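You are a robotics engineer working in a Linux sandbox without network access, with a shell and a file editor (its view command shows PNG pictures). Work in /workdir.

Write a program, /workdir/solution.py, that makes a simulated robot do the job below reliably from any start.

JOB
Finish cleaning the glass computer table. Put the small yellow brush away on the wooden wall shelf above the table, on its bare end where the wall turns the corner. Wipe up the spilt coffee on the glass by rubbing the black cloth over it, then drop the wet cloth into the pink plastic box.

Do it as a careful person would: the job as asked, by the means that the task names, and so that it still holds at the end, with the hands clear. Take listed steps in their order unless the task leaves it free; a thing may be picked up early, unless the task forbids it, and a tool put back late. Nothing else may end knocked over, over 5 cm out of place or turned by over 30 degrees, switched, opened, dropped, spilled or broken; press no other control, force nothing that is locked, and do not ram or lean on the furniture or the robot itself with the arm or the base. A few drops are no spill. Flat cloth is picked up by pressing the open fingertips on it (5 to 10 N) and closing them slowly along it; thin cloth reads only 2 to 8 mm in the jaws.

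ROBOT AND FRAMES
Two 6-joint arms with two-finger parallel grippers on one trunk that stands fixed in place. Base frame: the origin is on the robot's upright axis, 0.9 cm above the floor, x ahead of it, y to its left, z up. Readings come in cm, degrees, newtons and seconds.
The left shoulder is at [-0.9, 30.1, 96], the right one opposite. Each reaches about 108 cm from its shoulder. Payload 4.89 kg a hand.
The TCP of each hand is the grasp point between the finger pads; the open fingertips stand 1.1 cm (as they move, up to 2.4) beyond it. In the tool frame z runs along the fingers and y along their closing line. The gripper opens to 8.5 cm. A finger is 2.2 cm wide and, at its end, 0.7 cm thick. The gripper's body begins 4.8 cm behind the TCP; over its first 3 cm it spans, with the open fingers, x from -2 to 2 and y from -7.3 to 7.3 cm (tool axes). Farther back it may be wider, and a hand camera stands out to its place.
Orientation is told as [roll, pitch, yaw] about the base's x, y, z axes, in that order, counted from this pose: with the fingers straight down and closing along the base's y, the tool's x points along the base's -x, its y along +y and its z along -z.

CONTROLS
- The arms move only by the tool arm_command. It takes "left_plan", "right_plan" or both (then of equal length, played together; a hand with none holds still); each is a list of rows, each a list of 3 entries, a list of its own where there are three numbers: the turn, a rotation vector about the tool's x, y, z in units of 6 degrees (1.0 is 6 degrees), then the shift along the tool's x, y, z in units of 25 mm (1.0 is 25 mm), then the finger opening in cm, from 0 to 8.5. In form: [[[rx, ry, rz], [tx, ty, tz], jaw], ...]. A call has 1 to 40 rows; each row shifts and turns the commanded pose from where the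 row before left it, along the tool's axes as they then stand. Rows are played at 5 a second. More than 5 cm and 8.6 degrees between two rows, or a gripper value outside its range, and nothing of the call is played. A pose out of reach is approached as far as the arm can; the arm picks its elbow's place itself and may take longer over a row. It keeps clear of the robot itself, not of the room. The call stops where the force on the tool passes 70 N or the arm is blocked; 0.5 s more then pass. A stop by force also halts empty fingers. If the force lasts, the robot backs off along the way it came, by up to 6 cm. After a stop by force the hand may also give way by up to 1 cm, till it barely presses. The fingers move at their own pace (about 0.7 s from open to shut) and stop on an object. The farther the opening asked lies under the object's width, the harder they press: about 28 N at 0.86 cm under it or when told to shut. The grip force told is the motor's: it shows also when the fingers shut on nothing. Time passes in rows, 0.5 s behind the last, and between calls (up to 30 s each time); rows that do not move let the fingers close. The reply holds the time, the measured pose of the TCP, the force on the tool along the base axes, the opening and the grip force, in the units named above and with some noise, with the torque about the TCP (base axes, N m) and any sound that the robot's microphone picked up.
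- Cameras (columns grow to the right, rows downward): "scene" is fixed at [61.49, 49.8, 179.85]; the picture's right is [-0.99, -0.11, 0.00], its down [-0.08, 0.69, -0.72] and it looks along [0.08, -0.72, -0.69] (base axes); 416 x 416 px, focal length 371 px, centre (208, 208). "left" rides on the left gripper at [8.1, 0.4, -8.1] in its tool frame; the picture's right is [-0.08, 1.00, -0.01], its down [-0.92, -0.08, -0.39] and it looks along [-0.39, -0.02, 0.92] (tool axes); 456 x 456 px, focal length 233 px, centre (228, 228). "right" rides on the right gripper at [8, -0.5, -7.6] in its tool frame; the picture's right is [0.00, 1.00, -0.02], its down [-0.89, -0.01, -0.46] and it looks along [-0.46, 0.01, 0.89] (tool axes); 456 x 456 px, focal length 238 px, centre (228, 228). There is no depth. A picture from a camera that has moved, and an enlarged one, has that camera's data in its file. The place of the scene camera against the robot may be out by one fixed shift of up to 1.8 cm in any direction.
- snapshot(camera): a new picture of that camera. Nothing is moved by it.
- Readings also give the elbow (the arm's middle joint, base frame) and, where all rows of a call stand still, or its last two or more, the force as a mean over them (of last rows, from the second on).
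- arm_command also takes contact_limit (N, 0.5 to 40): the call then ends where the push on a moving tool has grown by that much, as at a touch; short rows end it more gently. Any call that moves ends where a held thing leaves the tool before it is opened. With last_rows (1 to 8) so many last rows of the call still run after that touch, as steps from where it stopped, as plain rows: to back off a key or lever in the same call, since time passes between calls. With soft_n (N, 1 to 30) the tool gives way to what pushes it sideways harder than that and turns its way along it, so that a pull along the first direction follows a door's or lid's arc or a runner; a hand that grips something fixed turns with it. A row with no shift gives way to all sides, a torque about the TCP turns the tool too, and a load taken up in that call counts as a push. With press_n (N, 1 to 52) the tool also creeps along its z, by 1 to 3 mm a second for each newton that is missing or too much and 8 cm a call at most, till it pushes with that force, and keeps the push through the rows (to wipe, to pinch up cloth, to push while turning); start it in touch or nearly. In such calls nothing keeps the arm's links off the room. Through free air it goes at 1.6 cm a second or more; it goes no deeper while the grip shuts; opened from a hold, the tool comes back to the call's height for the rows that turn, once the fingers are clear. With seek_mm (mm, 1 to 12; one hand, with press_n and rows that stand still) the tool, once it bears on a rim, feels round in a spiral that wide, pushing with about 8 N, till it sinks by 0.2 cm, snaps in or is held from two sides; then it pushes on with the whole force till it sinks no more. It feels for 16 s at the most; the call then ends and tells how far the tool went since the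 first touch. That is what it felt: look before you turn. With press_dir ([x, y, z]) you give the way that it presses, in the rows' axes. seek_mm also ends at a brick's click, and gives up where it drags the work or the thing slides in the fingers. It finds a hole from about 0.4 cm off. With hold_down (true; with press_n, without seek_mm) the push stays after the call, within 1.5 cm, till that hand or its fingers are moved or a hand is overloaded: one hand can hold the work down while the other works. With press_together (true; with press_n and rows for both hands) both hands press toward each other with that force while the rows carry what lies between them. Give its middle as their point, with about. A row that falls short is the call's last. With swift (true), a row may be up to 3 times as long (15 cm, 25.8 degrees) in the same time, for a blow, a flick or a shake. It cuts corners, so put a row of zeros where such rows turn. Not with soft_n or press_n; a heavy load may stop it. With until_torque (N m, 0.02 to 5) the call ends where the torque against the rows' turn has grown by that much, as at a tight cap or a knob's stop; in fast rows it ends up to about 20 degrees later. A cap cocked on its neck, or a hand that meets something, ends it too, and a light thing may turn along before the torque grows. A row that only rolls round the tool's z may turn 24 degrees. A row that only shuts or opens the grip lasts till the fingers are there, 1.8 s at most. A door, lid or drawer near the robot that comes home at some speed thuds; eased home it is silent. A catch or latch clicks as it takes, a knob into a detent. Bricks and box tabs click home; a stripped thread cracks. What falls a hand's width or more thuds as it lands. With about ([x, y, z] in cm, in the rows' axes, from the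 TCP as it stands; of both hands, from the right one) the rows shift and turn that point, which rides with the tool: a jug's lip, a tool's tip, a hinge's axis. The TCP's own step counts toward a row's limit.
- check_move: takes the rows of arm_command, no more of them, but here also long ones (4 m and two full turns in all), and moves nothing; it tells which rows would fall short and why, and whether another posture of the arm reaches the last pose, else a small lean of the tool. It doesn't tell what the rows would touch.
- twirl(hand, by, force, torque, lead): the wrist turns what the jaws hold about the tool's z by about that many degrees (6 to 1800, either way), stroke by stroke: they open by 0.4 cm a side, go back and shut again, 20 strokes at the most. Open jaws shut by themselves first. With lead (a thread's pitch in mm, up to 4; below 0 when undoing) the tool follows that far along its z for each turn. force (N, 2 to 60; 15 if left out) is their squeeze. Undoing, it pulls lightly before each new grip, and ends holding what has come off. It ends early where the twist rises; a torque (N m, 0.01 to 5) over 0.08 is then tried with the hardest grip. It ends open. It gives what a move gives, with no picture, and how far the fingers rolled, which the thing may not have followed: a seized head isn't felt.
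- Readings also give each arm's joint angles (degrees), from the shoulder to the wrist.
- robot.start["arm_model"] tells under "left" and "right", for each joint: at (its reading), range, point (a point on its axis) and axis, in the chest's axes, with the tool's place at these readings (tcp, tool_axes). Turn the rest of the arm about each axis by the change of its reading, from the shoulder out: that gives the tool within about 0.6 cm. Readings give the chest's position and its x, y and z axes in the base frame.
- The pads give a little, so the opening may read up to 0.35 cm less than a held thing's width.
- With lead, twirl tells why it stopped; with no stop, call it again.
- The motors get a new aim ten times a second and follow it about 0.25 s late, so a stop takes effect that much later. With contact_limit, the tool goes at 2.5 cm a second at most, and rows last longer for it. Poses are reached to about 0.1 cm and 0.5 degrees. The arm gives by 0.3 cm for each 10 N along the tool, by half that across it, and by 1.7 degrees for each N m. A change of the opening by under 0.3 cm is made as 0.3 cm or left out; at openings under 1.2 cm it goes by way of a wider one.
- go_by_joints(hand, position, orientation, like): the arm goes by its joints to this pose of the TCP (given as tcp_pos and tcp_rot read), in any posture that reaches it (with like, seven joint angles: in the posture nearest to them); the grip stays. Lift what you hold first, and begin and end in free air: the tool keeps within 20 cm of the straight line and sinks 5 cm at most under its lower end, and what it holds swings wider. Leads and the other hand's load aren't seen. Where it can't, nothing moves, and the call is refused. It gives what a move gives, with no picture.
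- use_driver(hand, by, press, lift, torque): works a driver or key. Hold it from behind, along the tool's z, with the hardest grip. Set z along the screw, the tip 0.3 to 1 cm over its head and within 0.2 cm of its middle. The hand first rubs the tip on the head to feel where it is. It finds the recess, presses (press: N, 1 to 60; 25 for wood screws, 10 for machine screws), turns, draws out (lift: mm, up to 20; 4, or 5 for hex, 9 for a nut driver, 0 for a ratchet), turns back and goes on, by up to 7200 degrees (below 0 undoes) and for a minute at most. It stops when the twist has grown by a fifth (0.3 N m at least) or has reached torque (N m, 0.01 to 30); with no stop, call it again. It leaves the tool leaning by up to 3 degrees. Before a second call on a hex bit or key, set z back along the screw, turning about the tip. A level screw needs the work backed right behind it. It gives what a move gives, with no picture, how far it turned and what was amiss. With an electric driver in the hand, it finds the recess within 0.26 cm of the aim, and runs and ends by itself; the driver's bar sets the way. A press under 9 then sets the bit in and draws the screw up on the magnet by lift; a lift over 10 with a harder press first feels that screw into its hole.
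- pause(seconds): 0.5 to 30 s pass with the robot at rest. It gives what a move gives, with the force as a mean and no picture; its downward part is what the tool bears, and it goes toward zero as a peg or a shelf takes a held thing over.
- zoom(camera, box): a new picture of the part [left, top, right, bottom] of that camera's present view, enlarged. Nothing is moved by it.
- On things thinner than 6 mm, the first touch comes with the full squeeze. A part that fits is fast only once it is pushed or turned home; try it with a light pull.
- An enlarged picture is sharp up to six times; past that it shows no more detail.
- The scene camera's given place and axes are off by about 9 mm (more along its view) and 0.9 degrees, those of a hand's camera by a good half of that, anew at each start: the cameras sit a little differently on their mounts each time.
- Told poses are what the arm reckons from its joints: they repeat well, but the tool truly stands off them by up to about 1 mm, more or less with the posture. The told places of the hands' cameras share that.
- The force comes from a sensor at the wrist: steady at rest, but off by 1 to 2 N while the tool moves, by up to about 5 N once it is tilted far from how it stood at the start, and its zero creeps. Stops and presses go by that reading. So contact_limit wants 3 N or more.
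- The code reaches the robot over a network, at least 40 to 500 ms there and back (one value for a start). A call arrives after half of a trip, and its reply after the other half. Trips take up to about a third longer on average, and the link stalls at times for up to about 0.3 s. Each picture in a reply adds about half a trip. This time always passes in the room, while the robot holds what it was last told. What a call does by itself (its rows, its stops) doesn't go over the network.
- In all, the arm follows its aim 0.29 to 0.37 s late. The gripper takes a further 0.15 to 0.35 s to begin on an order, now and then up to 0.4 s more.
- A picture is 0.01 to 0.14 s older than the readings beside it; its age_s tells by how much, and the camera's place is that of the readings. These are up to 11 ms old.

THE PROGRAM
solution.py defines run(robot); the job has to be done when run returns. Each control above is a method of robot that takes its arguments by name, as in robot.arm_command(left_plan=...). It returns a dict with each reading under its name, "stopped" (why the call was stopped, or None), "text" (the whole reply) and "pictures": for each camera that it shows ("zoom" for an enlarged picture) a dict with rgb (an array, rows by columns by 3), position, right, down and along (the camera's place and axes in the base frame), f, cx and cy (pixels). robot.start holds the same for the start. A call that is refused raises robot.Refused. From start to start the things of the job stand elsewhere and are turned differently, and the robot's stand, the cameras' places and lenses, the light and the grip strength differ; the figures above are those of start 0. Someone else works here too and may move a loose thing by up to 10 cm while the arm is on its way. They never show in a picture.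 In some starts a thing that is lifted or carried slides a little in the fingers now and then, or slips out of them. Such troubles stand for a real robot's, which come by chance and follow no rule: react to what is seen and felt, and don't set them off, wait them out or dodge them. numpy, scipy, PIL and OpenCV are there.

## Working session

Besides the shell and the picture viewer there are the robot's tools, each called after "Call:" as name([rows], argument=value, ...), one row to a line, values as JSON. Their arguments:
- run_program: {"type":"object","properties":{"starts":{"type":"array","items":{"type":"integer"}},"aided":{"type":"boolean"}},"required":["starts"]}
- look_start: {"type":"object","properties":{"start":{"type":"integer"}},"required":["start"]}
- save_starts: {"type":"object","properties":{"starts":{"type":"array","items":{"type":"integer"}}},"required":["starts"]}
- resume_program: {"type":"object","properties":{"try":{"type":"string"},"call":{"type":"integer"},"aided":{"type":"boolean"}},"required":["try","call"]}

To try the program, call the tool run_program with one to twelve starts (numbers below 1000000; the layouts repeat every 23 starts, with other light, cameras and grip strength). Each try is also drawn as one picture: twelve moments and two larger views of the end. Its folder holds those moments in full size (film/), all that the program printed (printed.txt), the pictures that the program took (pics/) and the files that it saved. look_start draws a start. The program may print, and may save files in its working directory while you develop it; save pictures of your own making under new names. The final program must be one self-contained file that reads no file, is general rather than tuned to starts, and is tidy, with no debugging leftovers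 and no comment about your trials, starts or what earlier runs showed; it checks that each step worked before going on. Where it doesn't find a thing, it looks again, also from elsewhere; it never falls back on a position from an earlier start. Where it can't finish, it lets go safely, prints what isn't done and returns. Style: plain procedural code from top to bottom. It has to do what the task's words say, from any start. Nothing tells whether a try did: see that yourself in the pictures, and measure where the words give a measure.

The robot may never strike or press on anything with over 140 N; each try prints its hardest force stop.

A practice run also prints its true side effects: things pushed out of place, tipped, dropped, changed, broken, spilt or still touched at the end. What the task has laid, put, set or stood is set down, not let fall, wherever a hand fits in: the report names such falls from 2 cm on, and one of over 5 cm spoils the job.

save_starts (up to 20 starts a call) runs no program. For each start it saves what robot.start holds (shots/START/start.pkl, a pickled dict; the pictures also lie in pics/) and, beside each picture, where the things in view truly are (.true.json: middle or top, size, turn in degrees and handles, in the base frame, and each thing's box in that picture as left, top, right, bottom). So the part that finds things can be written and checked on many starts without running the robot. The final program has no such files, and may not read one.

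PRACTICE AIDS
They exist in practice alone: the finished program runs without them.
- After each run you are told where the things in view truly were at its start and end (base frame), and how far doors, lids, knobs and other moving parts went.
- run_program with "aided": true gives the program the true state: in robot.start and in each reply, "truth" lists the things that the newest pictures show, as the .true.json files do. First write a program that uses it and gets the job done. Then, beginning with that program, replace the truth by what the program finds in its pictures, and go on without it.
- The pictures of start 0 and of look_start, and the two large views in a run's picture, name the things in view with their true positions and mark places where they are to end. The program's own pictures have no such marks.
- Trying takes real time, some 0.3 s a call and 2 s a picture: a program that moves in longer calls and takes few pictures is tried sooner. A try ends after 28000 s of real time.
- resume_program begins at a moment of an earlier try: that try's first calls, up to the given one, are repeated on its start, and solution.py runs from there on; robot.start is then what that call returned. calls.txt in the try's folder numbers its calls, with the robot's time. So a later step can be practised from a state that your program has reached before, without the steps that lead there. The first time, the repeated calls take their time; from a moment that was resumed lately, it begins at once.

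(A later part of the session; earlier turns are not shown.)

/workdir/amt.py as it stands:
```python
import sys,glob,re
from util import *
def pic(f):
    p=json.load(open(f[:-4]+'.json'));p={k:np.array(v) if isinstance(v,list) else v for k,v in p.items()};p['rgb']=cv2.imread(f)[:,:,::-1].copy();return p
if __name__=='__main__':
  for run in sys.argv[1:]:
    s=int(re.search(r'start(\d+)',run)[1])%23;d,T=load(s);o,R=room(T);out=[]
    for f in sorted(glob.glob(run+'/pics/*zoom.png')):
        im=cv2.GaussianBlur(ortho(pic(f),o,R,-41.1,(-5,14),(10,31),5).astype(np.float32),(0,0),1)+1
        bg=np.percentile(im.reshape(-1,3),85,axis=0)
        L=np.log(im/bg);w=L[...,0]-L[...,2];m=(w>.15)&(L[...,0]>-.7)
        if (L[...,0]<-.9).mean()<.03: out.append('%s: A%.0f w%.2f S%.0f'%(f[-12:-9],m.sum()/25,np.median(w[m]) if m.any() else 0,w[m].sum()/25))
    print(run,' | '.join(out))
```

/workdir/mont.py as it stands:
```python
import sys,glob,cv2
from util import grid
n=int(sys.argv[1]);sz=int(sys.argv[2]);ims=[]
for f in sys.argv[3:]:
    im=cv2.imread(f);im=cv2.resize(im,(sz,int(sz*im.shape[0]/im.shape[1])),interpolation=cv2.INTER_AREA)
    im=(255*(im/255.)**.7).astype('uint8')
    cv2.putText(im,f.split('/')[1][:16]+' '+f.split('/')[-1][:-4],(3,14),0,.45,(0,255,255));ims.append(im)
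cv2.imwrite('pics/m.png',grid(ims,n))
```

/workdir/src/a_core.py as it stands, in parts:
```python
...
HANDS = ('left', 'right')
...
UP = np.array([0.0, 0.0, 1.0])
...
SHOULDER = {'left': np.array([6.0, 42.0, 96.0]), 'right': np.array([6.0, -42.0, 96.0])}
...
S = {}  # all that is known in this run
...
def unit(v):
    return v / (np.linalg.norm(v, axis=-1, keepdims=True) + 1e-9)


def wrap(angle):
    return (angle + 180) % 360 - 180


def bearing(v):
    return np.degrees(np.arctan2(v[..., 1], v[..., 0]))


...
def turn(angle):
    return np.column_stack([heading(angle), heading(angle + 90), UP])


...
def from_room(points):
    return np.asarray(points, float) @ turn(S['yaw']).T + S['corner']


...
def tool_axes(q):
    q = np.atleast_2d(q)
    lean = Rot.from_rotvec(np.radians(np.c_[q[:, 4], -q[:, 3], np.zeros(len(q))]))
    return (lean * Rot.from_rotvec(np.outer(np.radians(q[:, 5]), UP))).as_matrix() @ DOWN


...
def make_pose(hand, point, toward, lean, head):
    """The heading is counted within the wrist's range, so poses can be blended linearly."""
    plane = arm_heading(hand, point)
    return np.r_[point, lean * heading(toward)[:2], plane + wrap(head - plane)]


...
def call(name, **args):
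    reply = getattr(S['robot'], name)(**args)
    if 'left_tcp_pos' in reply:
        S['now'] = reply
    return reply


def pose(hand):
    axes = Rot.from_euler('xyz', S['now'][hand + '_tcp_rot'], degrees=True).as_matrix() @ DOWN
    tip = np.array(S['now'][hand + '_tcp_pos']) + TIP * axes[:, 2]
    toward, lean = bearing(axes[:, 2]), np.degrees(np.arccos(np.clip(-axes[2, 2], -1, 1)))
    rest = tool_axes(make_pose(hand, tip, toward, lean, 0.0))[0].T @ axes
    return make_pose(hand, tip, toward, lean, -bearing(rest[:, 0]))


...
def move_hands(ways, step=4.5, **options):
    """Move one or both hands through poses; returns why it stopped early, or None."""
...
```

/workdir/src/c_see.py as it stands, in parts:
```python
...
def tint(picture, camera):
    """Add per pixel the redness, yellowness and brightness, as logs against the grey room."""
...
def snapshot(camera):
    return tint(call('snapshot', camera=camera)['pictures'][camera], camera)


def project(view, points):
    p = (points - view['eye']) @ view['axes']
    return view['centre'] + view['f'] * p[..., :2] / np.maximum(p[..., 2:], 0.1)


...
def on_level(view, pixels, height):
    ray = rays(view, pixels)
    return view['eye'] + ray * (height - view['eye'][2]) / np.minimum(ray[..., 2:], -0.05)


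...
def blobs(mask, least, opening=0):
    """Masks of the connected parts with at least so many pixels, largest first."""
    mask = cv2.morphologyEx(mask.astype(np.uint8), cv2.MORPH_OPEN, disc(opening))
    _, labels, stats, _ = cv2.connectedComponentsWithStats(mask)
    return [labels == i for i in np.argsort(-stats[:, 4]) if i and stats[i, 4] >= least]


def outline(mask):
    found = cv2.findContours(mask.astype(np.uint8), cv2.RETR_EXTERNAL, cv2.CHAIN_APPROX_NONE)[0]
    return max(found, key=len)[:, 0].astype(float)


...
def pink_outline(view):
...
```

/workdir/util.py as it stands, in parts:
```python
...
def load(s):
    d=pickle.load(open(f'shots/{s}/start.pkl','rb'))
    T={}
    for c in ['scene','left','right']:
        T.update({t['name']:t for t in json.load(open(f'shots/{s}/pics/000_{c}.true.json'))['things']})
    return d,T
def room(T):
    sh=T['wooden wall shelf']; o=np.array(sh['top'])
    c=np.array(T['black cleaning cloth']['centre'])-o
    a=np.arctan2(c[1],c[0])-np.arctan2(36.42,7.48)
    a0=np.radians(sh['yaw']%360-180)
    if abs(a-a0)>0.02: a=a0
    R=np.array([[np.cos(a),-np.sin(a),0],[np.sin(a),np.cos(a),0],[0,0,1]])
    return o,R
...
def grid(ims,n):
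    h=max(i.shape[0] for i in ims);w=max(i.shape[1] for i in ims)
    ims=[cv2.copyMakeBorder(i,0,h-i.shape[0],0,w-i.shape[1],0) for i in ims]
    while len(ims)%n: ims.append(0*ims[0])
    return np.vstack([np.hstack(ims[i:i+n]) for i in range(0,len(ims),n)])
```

```bash
cd /workdir; cat > t10.py <<'E'
from util import *
SHELF_SIZE=np.array([14.5,29,2.3])
exec(open('src/a_core.py').read()+open('src/b_plan.py').read()+open('src/c_see.py').read())
ims=[]
for s in (17,18,23,11):
    d,T=load(s);S.clear();S['grey']={}
    v=tint(d['pictures']['scene'],'scene')
    red, yellow, bright = v['tone'].transpose(2, 0, 1)
    wood = (red > 0.11) & (yellow > 0.09) & (yellow > 0.4 * red) & (yellow < 3 * red) & (bright > -1.45)
    im=d['pictures']['scene']['rgb'][:,:,::-1].copy()
    for b in blobs(wood,900,2):
        p=outline(b).astype(int);im[p[:,1],p[:,0]]=(0,255,0)
    ims.append(im)
cv2.imwrite('pics/m.png',grid(ims,4))
E
python3 t10.py
```

```text
(no output)
```

View /workdir/pics/m.png

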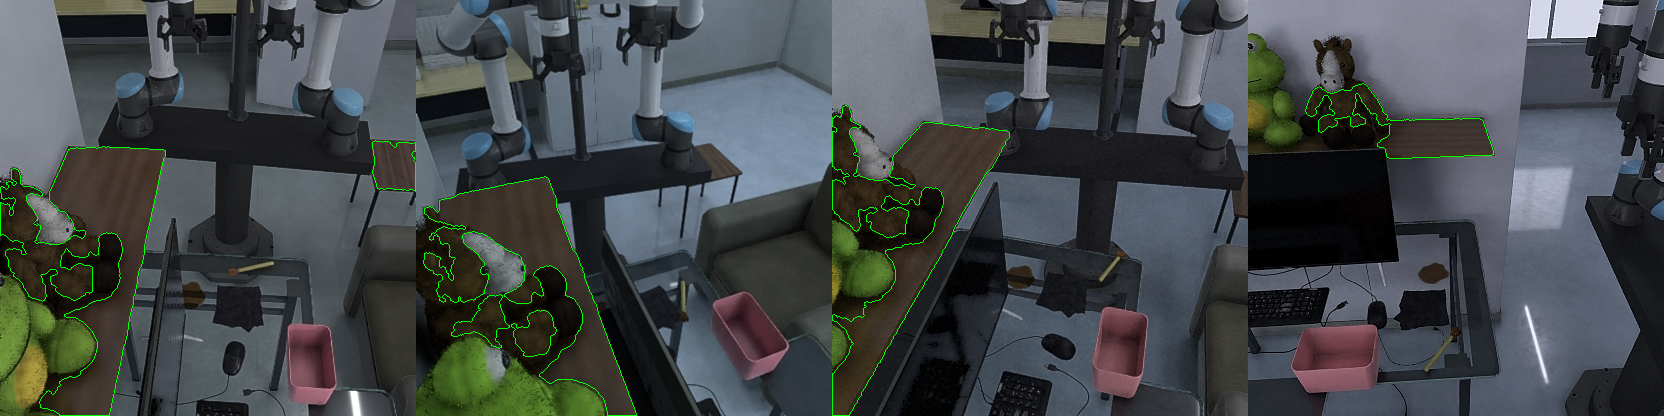

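```bash
cd /workdir/src; cat > x_survey.py <<'E'
SHELF_SIZE = np.array([14.5, 29.0, 2.3])
BOX_SIZE = np.array([19.0, 12.0, 11.0])
CUBE = np.array(list(itertools.product((-0.5, 0.5), (-0.5, 0.5), (0, 1))))

def gaze(hand, place, target):
    v = target - place
    slant = np.degrees(np.arctan2(np.hypot(v[0], v[1]) + 12, 4 - v[2]))
    return make_pose(hand, place, bearing(v), np.clip(slant - 16, 0, 50), bearing(v))

def zoom(camera, points):
    px = project(snapshot(camera), points)
    low, high = px.min(0), px.max(0)
    size = int(np.clip((high - low).max(), 80, 456))
    u, v = np.clip((low + high - size) / 2, 0, 456 - size).astype(int).tolist()
    return tint(call('zoom', camera=camera, box=[u, v, u + size, v + size])['pictures']['zoom'], camera)

def run(robot):
    S.update(robot=robot, now=robot.start, grey={}, jaw={'left': 8.5, 'right': 8.5}, lens={})
    V = {c: tint(p, c) for c, p in robot.start['pictures'].items()}
    for h in HANDS:
        q = pose(h); S['lens'][h] = (V[h]['eye'] - q[:3]) @ tool_axes(q)[0]
    red, yellow, bright = V['scene']['tone'].transpose(2, 0, 1)
    wood = (red > 0.11) & (yellow > 0.09) & (yellow > 0.4 * red) & (yellow < 3 * red) & (bright > -1.45)
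    w = on_level(V['scene'], outline(blobs(wood, 900, 2)[0]), 115)
    w = w[np.linalg.norm(w[:, :2], axis=1).argmin()]
    b = on_level(V['scene'], pink_outline(V['scene']).mean(0), 80)
    near = min(HANDS, key=lambda h: np.linalg.norm(w - SHOULDER[h]))
    print(move_hands({h: [gaze(h, pose(h)[:3], w if h == near else (w + b) / 2)] for h in HANDS}), [pose(h).round() for h in HANDS])
    for h in HANDS: snapshot(h)
    T={t['name']:t for t in robot.start['truth']};sh=T['wooden wall shelf'];S['yaw']=sh['yaw']%360-180
    c=np.array(T['black cleaning cloth']['centre']);o=np.array(sh['top'])
    if abs(wrap(bearing(c-o)-78.4-S['yaw']))>30: S['yaw']=bearing(c-o)-78.4
    S['corner']=(o+turn(S['yaw'])@[-15.5,14,0])*[1,1,0];t=o[2]-41.1
    mid=from_room([20,20,t]);W={}
    for h in HANDS:
        v=(mid-SHOULDER[h])*[1,1,0]
        W[h]=[gaze(h,SHOULDER[h]*[1,1,0]+unit(v)*np.clip(np.linalg.norm(v)-42,36,58)+UP*(t+52),mid)]
    print(move_hands(W), [pose(h).round() for h in HANDS], S['now']['clock'])
    for h in HANDS: zoom(h,from_room([[x,y,t] for x in (-2,52) for y in (-10,52)]))
    import pickle;pickle.dump((T,{h:pose(h) for h in HANDS},S['lens']),open('info.pkl','wb'))
E
cat a_core.py b_plan.py c_see.py x_survey.py > ../solution.py
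```

```text
(no output)
```

Call:
run_program(starts=[46,48,50,51,53,59,60,62,63,64,65,68], aided=true)

```text
start 46: the program ran to its end; ended at 8 s after 8 calls; force stops 0; side effects: none; picture: runs/011_start46/film.png
truly, at the start (base frame, cm): small yellow brush middle [65.7, 4.8, 74.7], turned 152.0 degrees; wooden wall shelf top [65.7, -44.1, 115.2], turned 173.0 degrees; black cleaning cloth middle [77.5, -8.8, 74.1], its own corners [[84.9, -2.2, 74.3], [70.4, -1.7, 74.2], [69.6, -15.0, 74.3], [82.7, -17.2, 74.1]], 100% lying open; pink plastic box middle [100.0, 7.5, 79.7], turned -97.0 degrees
truly, at the end (base frame, cm): small yellow brush middle [65.7, 4.8, 74.7], turned 152.0 degrees; wooden wall shelf top [65.7, -44.1, 115.2], turned 173.0 degrees; black cleaning cloth middle [77.5, -8.8, 74.1], its own corners [[84.9, -2.2, 74.3], [70.4, -1.7, 74.2], [69.6, -15.0, 74.3], [82.7, -17.2, 74.1]], 100% lying open; pink plastic box middle [100.0, 7.5, 79.7], turned -97.0 degrees
None [array([ 37.,  11., 129.,  39., -18., -25.]), array([ 32., -22., 135.,  40.,  -6.,  -9.])]
None [array([ 41.,  15., 126.,  22., -17., -38.]), array([ 39., -27., 126.,  24.,  11.,  25.])] 5.8

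start 48: the program ran to its end; ended at 7 s after 8 calls; force stops 0; side effects: none; picture: runs/011_start48/film.png
truly, at the start (base frame, cm): small yellow brush middle [69.6, 2.0, 75.4], turned -72.0 degrees; wooden wall shelf top [78.6, -40.2, 115.9], turned -177.0 degrees; black cleaning cloth middle [84.4, -3.5, 74.9], its own corners [[90.7, 4.3, 75.0], [76.3, 2.3, 74.9], [77.6, -10.9, 75.1], [91.0, -10.9, 74.9]], 100% lying open; pink plastic box middle [103.9, 16.4, 80.4], turned -87.0 degrees
truly, at the end (base frame, cm): small yellow brush middle [69.6, 2.0, 75.4], turned -72.0 degrees; wooden wall shelf top [78.6, -40.2, 115.9], turned -177.0 degrees; black cleaning cloth middle [84.4, -3.5, 74.9], its own corners [[90.7, 4.3, 75.0], [76.3, 2.3, 74.9], [77.6, -10.9, 75.1], [91.0, -10.9, 74.9]], 100% lying open; pink plastic box middle [103.9, 16.4, 80.4], turned -87.0 degrees
None [array([ 37.,  12., 130.,  40., -16., -22.]), array([ 32., -21., 135.,  43., -11., -15.])]
None [array([ 46.,  17., 127.,  23., -15., -33.]), array([ 43., -24., 127.,  25.,  12.,  26.])] 5.7

start 50: the program ran to its end; ended at 9 s after 8 calls; force stops 0; side effects: none; picture: runs/011_start50/film.png
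truly, at the start (base frame, cm): small yellow brush middle [87.6, 15.5, 74.7], turned 5.0 degrees; wooden wall shelf top [77.5, -30.6, 115.2], turned -174.0 degrees; black cleaning cloth middle [81.0, 6.4, 74.1], its own corners [[86.8, 14.6, 74.3], [72.6, 11.7, 74.1], [74.7, -1.4, 74.3], [88.0, -0.6, 74.1]], 100% lying open; pink plastic box middle [100.3, 27.3, 79.9], turned -84.0 degrees
truly, at the end (base frame, cm): small yellow brush middle [87.6, 15.5, 74.7], turned 5.0 degrees; wooden wall shelf top [77.5, -30.6, 115.2], turned -174.0 degrees; black cleaning cloth middle [81.0, 6.4, 74.1], its own corners [[86.8, 14.6, 74.3], [72.6, 11.7, 74.1], [74.7, -1.4, 74.3], [88.0, -0.6, 74.1]], 100% lying open; pink plastic box middle [100.3, 27.3, 79.9], turned -84.0 degrees
None [array([ 34.,  19., 129.,  41., -14., -19.]), array([ 37., -11., 129.,  45., -17., -21.])]
None [array([ 41.,  23., 126.,  25., -13., -28.]), array([ 43., -19., 126.,  24.,  15.,  32.])] 6.8

start 51: the program ran to its end; ended at 10 s after 8 calls; force stops 0; side effects: none; picture: runs/011_start51/film.png
truly, at the start (base frame, cm): small yellow brush middle [57.8, -51.2, 75.9], turned -93.0 degrees; wooden wall shelf top [17.5, -84.3, 116.4], turned 128.0 degrees; black cleaning cloth middle [50.7, -67.7, 75.3], its own corners [[60.7, -68.3, 75.5], [50.8, -57.7, 75.4], [40.8, -66.5, 75.5], [48.6, -77.4, 75.3]], 100% lying open; pink plastic box middle [78.2, -72.1, 80.8], turned -142.0 degrees
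truly, at the end (base frame, cm): small yellow brush middle [57.8, -51.2, 75.9], turned -93.0 degrees; black cleaning cloth middle [50.7, -67.7, 75.3], its own corners [[60.7, -68.3, 75.5], [50.8, -57.7, 75.4], [40.8, -66.5, 75.5], [48.6, -77.4, 75.3]], 100% lying open; pink plastic box middle [78.2, -72.1, 80.8], turned -142.0 degrees
None [array([ 38.,  -7., 133.,   6., -46., -82.]), array([  33.,  -34.,  136.,  -22.,  -41., -118.])]
None [array([ 26., -12., 127.,  12., -33., -69.]), array([ 37., -61., 127.,   6.,  -4., -31.])] 9.5

start 53: the program ran to its end; ended at 6 s after 8 calls; force stops 0; side effects: none; picture: runs/011_start53/film.png
truly, at the start (base frame, cm): small yellow brush middle [79.9, 3.9, 76.0], turned 57.0 degrees; wooden wall shelf top [71.2, -49.0, 116.5], turned 174.0 degrees; black cleaning cloth middle [82.4, -13.5, 75.4], its own corners [[89.7, -6.7, 75.6], [75.2, -6.5, 75.4], [74.6, -19.8, 75.6], [87.8, -21.8, 75.4]], 100% lying open; pink plastic box middle [104.6, 3.3, 80.7], turned -96.0 degrees
truly, at the end (base frame, cm): small yellow brush middle [79.9, 3.9, 76.0], turned 57.0 degrees; wooden wall shelf top [71.2, -49.0, 116.5], turned 174.0 degrees; black cleaning cloth middle [82.4, -13.5, 75.4], its own corners [[89.7, -6.7, 75.6], [75.2, -6.5, 75.4], [74.6, -19.8, 75.6], [87.8, -21.8, 75.4]], 100% lying open; pink plastic box middle [104.6, 3.3, 80.7], turned -96.0 degrees
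None [array([ 39.,   5., 132.,  36., -19., -28.]), array([ 33., -20., 130.,  39., -28., -35.])]
None [array([ 46.,  10., 127.,  22., -17., -38.]), array([ 40., -30., 127.,  26.,  10.,  20.])] 6.2

start 59: the program ran to its end; ended at 6 s after 8 calls; force stops 0; side effects: none; picture: runs/011_start59/film.png
truly, at the start (base frame, cm): small yellow brush middle [69.3, 16.1, 75.4], turned -174.0 degrees; wooden wall shelf top [72.6, -31.9, 115.9], turned -178.0 degrees; black cleaning cloth middle [78.5, 4.8, 74.8], its own corners [[84.8, 12.5, 75.0], [70.4, 10.6, 74.9], [71.7, -2.6, 75.0], [85.1, -2.6, 74.8]], 100% lying open; pink plastic box middle [98.1, 24.5, 79.9], turned -88.0 degrees
truly, at the end (base frame, cm): small yellow brush middle [69.3, 16.1, 75.4], turned -174.0 degrees; wooden wall shelf top [72.6, -31.9, 115.9], turned -178.0 degrees; black cleaning cloth middle [78.5, 4.8, 74.8], its own corners [[84.8, 12.5, 75.0], [70.4, 10.6, 74.9], [71.7, -2.6, 75.0], [85.1, -2.6, 74.8]], 100% lying open; pink plastic box middle [98.1, 24.5, 79.9], turned -88.0 degrees
None [array([ 36.,  15., 132.,  37., -11., -17.]), array([ 36., -13., 133.,  37., -14., -20.])]
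None [array([ 39.,  23., 127.,  24., -14., -30.]), array([ 40., -20., 127.,  23.,  15.,  33.])] 5.4

start 60: the program ran to its end; ended at 10 s after 8 calls; force stops 0; side effects: none; picture: runs/011_start60/film.png
truly, at the start (base frame, cm): small yellow brush middle [67.0, 1.2, 75.5], turned -81.0 degrees; wooden wall shelf top [70.3, -51.7, 116.0], turned 176.0 degrees; black cleaning cloth middle [80.4, -15.9, 74.9], its own corners [[87.6, -8.9, 75.1], [73.0, -9.2, 75.0], [72.8, -22.4, 75.1], [86.0, -24.0, 74.9]], 100% lying open; pink plastic box middle [102.1, 1.5, 80.0], turned -94.0 degrees
truly, at the end (base frame, cm): small yellow brush middle [67.0, 1.2, 75.5], turned -81.0 degrees; wooden wall shelf top [70.3, -51.7, 116.0], turned 176.0 degrees; black cleaning cloth middle [80.4, -15.9, 74.9], its own corners [[87.6, -8.9, 75.1], [73.0, -9.2, 75.0], [72.8, -22.4, 75.1], [86.0, -24.0, 74.9]], 100% lying open; pink plastic box middle [102.1, 1.5, 80.0], turned -94.0 degrees
None [array([ 38.,   9., 130.,  34., -25., -37.]), array([ 37., -30., 130.,  31., -24., -39.])]
None [array([ 45.,   9., 127.,  22., -18., -40.]), array([ 40., -30., 127.,  25.,   8.,  19.])] 7.5

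start 62: the program ran to its end; ended at 7 s after 8 calls; force stops 0; side effects: none; picture: runs/011_start62/film.png
truly, at the start (base frame, cm): small yellow brush middle [59.6, -3.9, 76.2], turned -105.0 degrees; wooden wall shelf top [65.9, -47.4, 116.7], turned 173.0 degrees; black cleaning cloth middle [77.8, -12.2, 75.7], its own corners [[85.3, -5.6, 75.9], [70.8, -5.1, 75.7], [69.9, -18.4, 75.9], [83.0, -20.6, 75.7]], 100% lying open; pink plastic box middle [101.3, 3.6, 81.5], turned -97.0 degrees
truly, at the end (base frame, cm): small yellow brush middle [59.6, -3.9, 76.2], turned -105.0 degrees; wooden wall shelf top [65.9, -47.4, 116.7], turned 173.0 degrees; black cleaning cloth middle [77.8, -12.2, 75.7], its own corners [[85.3, -5.6, 75.9], [70.8, -5.1, 75.7], [69.9, -18.4, 75.9], [83.0, -20.6, 75.7]], 100% lying open; pink plastic box middle [101.3, 3.6, 81.5], turned -97.0 degrees
None [array([ 38.,  10., 132.,  33., -23., -35.]), array([ 31., -23., 136.,  31., -22., -35.])]
None [array([ 42.,  12., 128.,  22., -18., -39.]), array([ 39., -28., 128.,  24.,  10.,  22.])] 6.0

start 63: the program ran to its end; ended at 6 s after 8 calls; force stops 0; side effects: none; picture: runs/011_start63/film.png
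truly, at the start (base frame, cm): small yellow brush middle [70.6, 13.4, 76.4], turned -67.0 degrees; wooden wall shelf top [81.2, -27.4, 116.8], turned -176.0 degrees; black cleaning cloth middle [86.3, 9.4, 75.8], its own corners [[92.4, 17.3, 76.0], [78.1, 15.1, 75.8], [79.7, 1.9, 76.0], [93.0, 2.1, 75.8]], 100% lying open; pink plastic box middle [105.5, 29.6, 81.0], turned -86.0 degrees
truly, at the end (base frame, cm): small yellow brush middle [70.6, 13.4, 76.4], turned -67.0 degrees; wooden wall shelf top [81.2, -27.4, 116.8], turned -176.0 degrees; black cleaning cloth middle [86.3, 9.4, 75.8], its own corners [[92.4, 17.3, 76.0], [78.1, 15.1, 75.8], [79.7, 1.9, 76.0], [93.0, 2.1, 75.8]], 100% lying open; pink plastic box middle [105.5, 29.6, 81.0], turned -86.0 degrees
None [array([ 33.,  20., 130.,  43., -11., -15.]), array([ 36., -14., 130.,  48.,  -4.,  -5.])]
None [array([ 45.,  24., 128.,  25., -12., -25.]), array([ 48., -16., 128.,  24.,  15.,  32.])] 5.2

start 64: the program ran to its end; ended at 5 s after 8 calls; force stops 0; side effects: none; picture: runs/011_start64/film.png
truly, at the start (base frame, cm): small yellow brush middle [76.5, 19.4, 76.2], turned -19.0 degrees; wooden wall shelf top [75.4, -28.6, 116.7], turned -173.0 degrees; black cleaning cloth middle [78.6, 8.4, 75.6], its own corners [[84.4, 16.6, 75.6], [70.1, 13.7, 75.6], [72.4, 0.6, 75.8], [85.7, 1.5, 75.6]], 100% lying open; pink plastic box middle [96.7, 29.6, 81.2], turned -83.0 degrees
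truly, at the end (base frame, cm): small yellow brush middle [76.5, 19.4, 76.2], turned -19.0 degrees; wooden wall shelf top [75.4, -28.6, 116.7], turned -173.0 degrees; black cleaning cloth middle [78.6, 8.4, 75.6], its own corners [[84.4, 16.6, 75.6], [70.1, 13.7, 75.6], [72.4, 0.6, 75.8], [85.7, 1.5, 75.6]], 100% lying open; pink plastic box middle [96.7, 29.6, 81.2], turned -83.0 degrees
None [array([ 36.,  15., 135.,  35.,  -8., -12.]), array([ 36., -14., 133.,  38.,  -8., -11.])]
None [array([ 38.,  25., 128.,  25., -13., -27.]), array([ 41., -18., 128.,  23.,  16.,  34.])] 4.9

start 65: the program ran to its end; ended at 6 s after 8 calls; force stops 0; side effects: none; picture: runs/011_start65/film.png
truly, at the start (base frame, cm): small yellow brush middle [69.3, 20.2, 75.0], turned -99.0 degrees; wooden wall shelf top [80.3, -30.9, 115.4], turned -176.0 degrees; black cleaning cloth middle [85.0, 6.0, 74.4], its own corners [[91.1, 13.9, 74.6], [76.8, 11.6, 74.4], [78.5, -1.6, 74.6], [91.8, -1.2, 74.4]], 100% lying open; pink plastic box middle [105.0, 26.1, 80.1], turned -86.0 degrees
truly, at the end (base frame, cm): small yellow brush middle [69.3, 20.2, 75.0], turned -99.0 degrees; wooden wall shelf top [80.3, -30.9, 115.4], turned -176.0 degrees; black cleaning cloth middle [85.0, 6.0, 74.4], its own corners [[91.1, 13.9, 74.6], [76.8, 11.6, 74.4], [78.5, -1.6, 74.6], [91.8, -1.2, 74.4]], 100% lying open; pink plastic box middle [105.0, 26.1, 80.1], turned -86.0 degrees
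None [array([ 35.,  18., 135.,  39., -14., -20.]), array([ 35., -17., 131.,  47., -11., -14.])]
None [array([ 45.,  22., 126.,  25., -13., -27.]), array([ 46., -18., 126.,  24.,  15.,  31.])] 5.6

start 68: the program ran to its end; ended at 7 s after 8 calls; force stops 0; side effects: none; picture: runs/011_start68/film.png
truly, at the start (base frame, cm): small yellow brush middle [76.1, 17.9, 74.9], turned -48.0 degrees; wooden wall shelf top [77.7, -32.9, 115.4], turned -175.0 degrees; black cleaning cloth middle [81.8, 4.0, 74.4], its own corners [[87.7, 12.1, 74.5], [73.4, 9.4, 74.4], [75.4, -3.7, 74.5], [88.7, -3.1, 74.3]], 100% lying open; pink plastic box middle [100.4, 24.7, 79.4], turned -85.0 degrees
truly, at the end (base frame, cm): small yellow brush middle [76.1, 17.9, 74.9], turned -48.0 degrees; wooden wall shelf top [77.7, -32.9, 115.4], turned -175.0 degrees; black cleaning cloth middle [81.8, 4.0, 74.4], its own corners [[87.7, 12.1, 74.5], [73.4, 9.4, 74.4], [75.4, -3.7, 74.5], [88.7, -3.1, 74.3]], 100% lying open; pink plastic box middle [100.4, 24.7, 79.4], turned -85.0 degrees
None [array([ 36.,  14., 129.,  41., -12., -16.]), array([ 36., -14., 131.,  44., -15., -19.])]
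None [array([ 43.,  22., 126.,  25., -14., -29.]), array([ 43., -20., 126.,  24.,  14.,  30.])] 6.1
```

```bash
cd /workdir; ls runs/011_start46/pics | grep png | tr '\n' ' '; python3 mont.py 6 290 $(for s in 46 50 51 53 63; do ls runs/011_start$s/pics/00[2-9]*.png; done)
```

```text
000_left.png 000_right.png 000_scene.png 002_left.png 003_right.png 006_left.png 007_zoom.png 008_right.png 009_zoom.png 
```

View /workdir/pics/m.png

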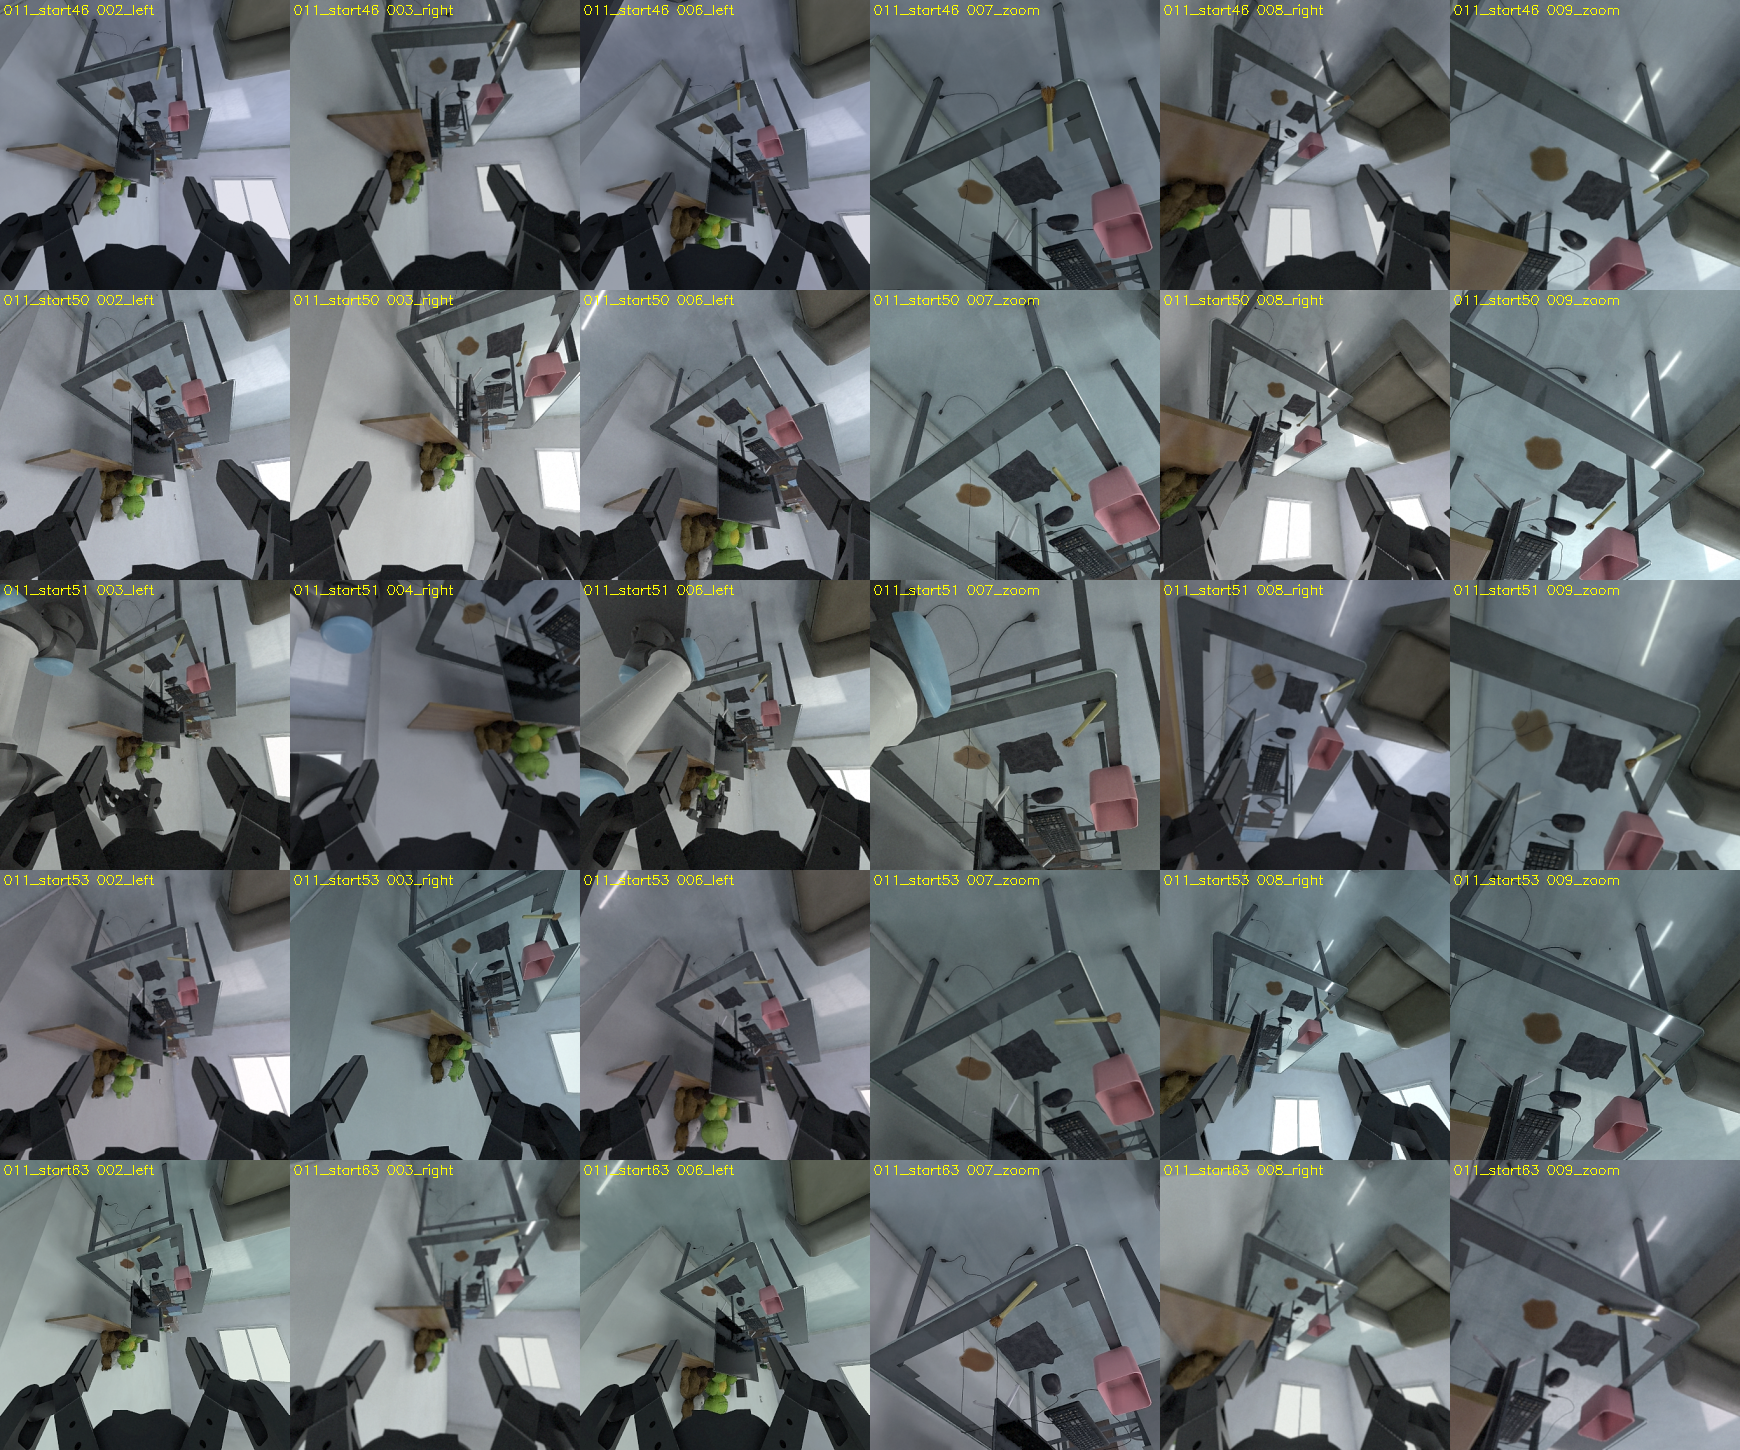

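```bash
cd /workdir; cat > t11.py <<'E'
from amt import *
SHELF_SIZE=np.array([14.5,29,2.3])
exec(open('src/a_core.py').read()+open('src/b_plan.py').read()+open('src/c_see.py').read())
ims=[]
for r in sorted(glob.glob('runs/011_*')):
    T,P,lens=pickle.load(open(r+'/info.pkl','rb'));o,R=room(T);S.clear();S['grey']={}
    S['yaw']=bearing(R[:,0]);S['corner']=(o+R@[-15.5,14,0])*[1,1,0];t=o[2]-41.1
    for h,f in zip(HANDS,sorted(glob.glob(r+'/pics/*zoom.png'))):
        tint(pic(r+f'/pics/000_{h}.png'),h);v=tint(pic(f),h)
        X,Y=np.meshgrid(np.arange(-8,58,.25),np.arange(-18,54,.25),indexing='ij')
        uv=project(v,from_room(np.stack([X,Y,0*X+t],-1))).astype(np.float32)
        im=cv2.remap(v['tone'],uv[...,0],uv[...,1],1)
        g=np.dstack([np.clip(200+im[...,2]*110,0,255)]*3).astype('uint8')
        g[im[...,2]<-1.1,0]=200;g[(im[...,0]+im[...,1]>.12),2]=255;g[::40,::4]=0;g[::4,32::40]=0
        ims.append(g)
cv2.imwrite('pics/m.png',grid(ims,6))
E
python3 t11.py
```

```text
(no output)
```

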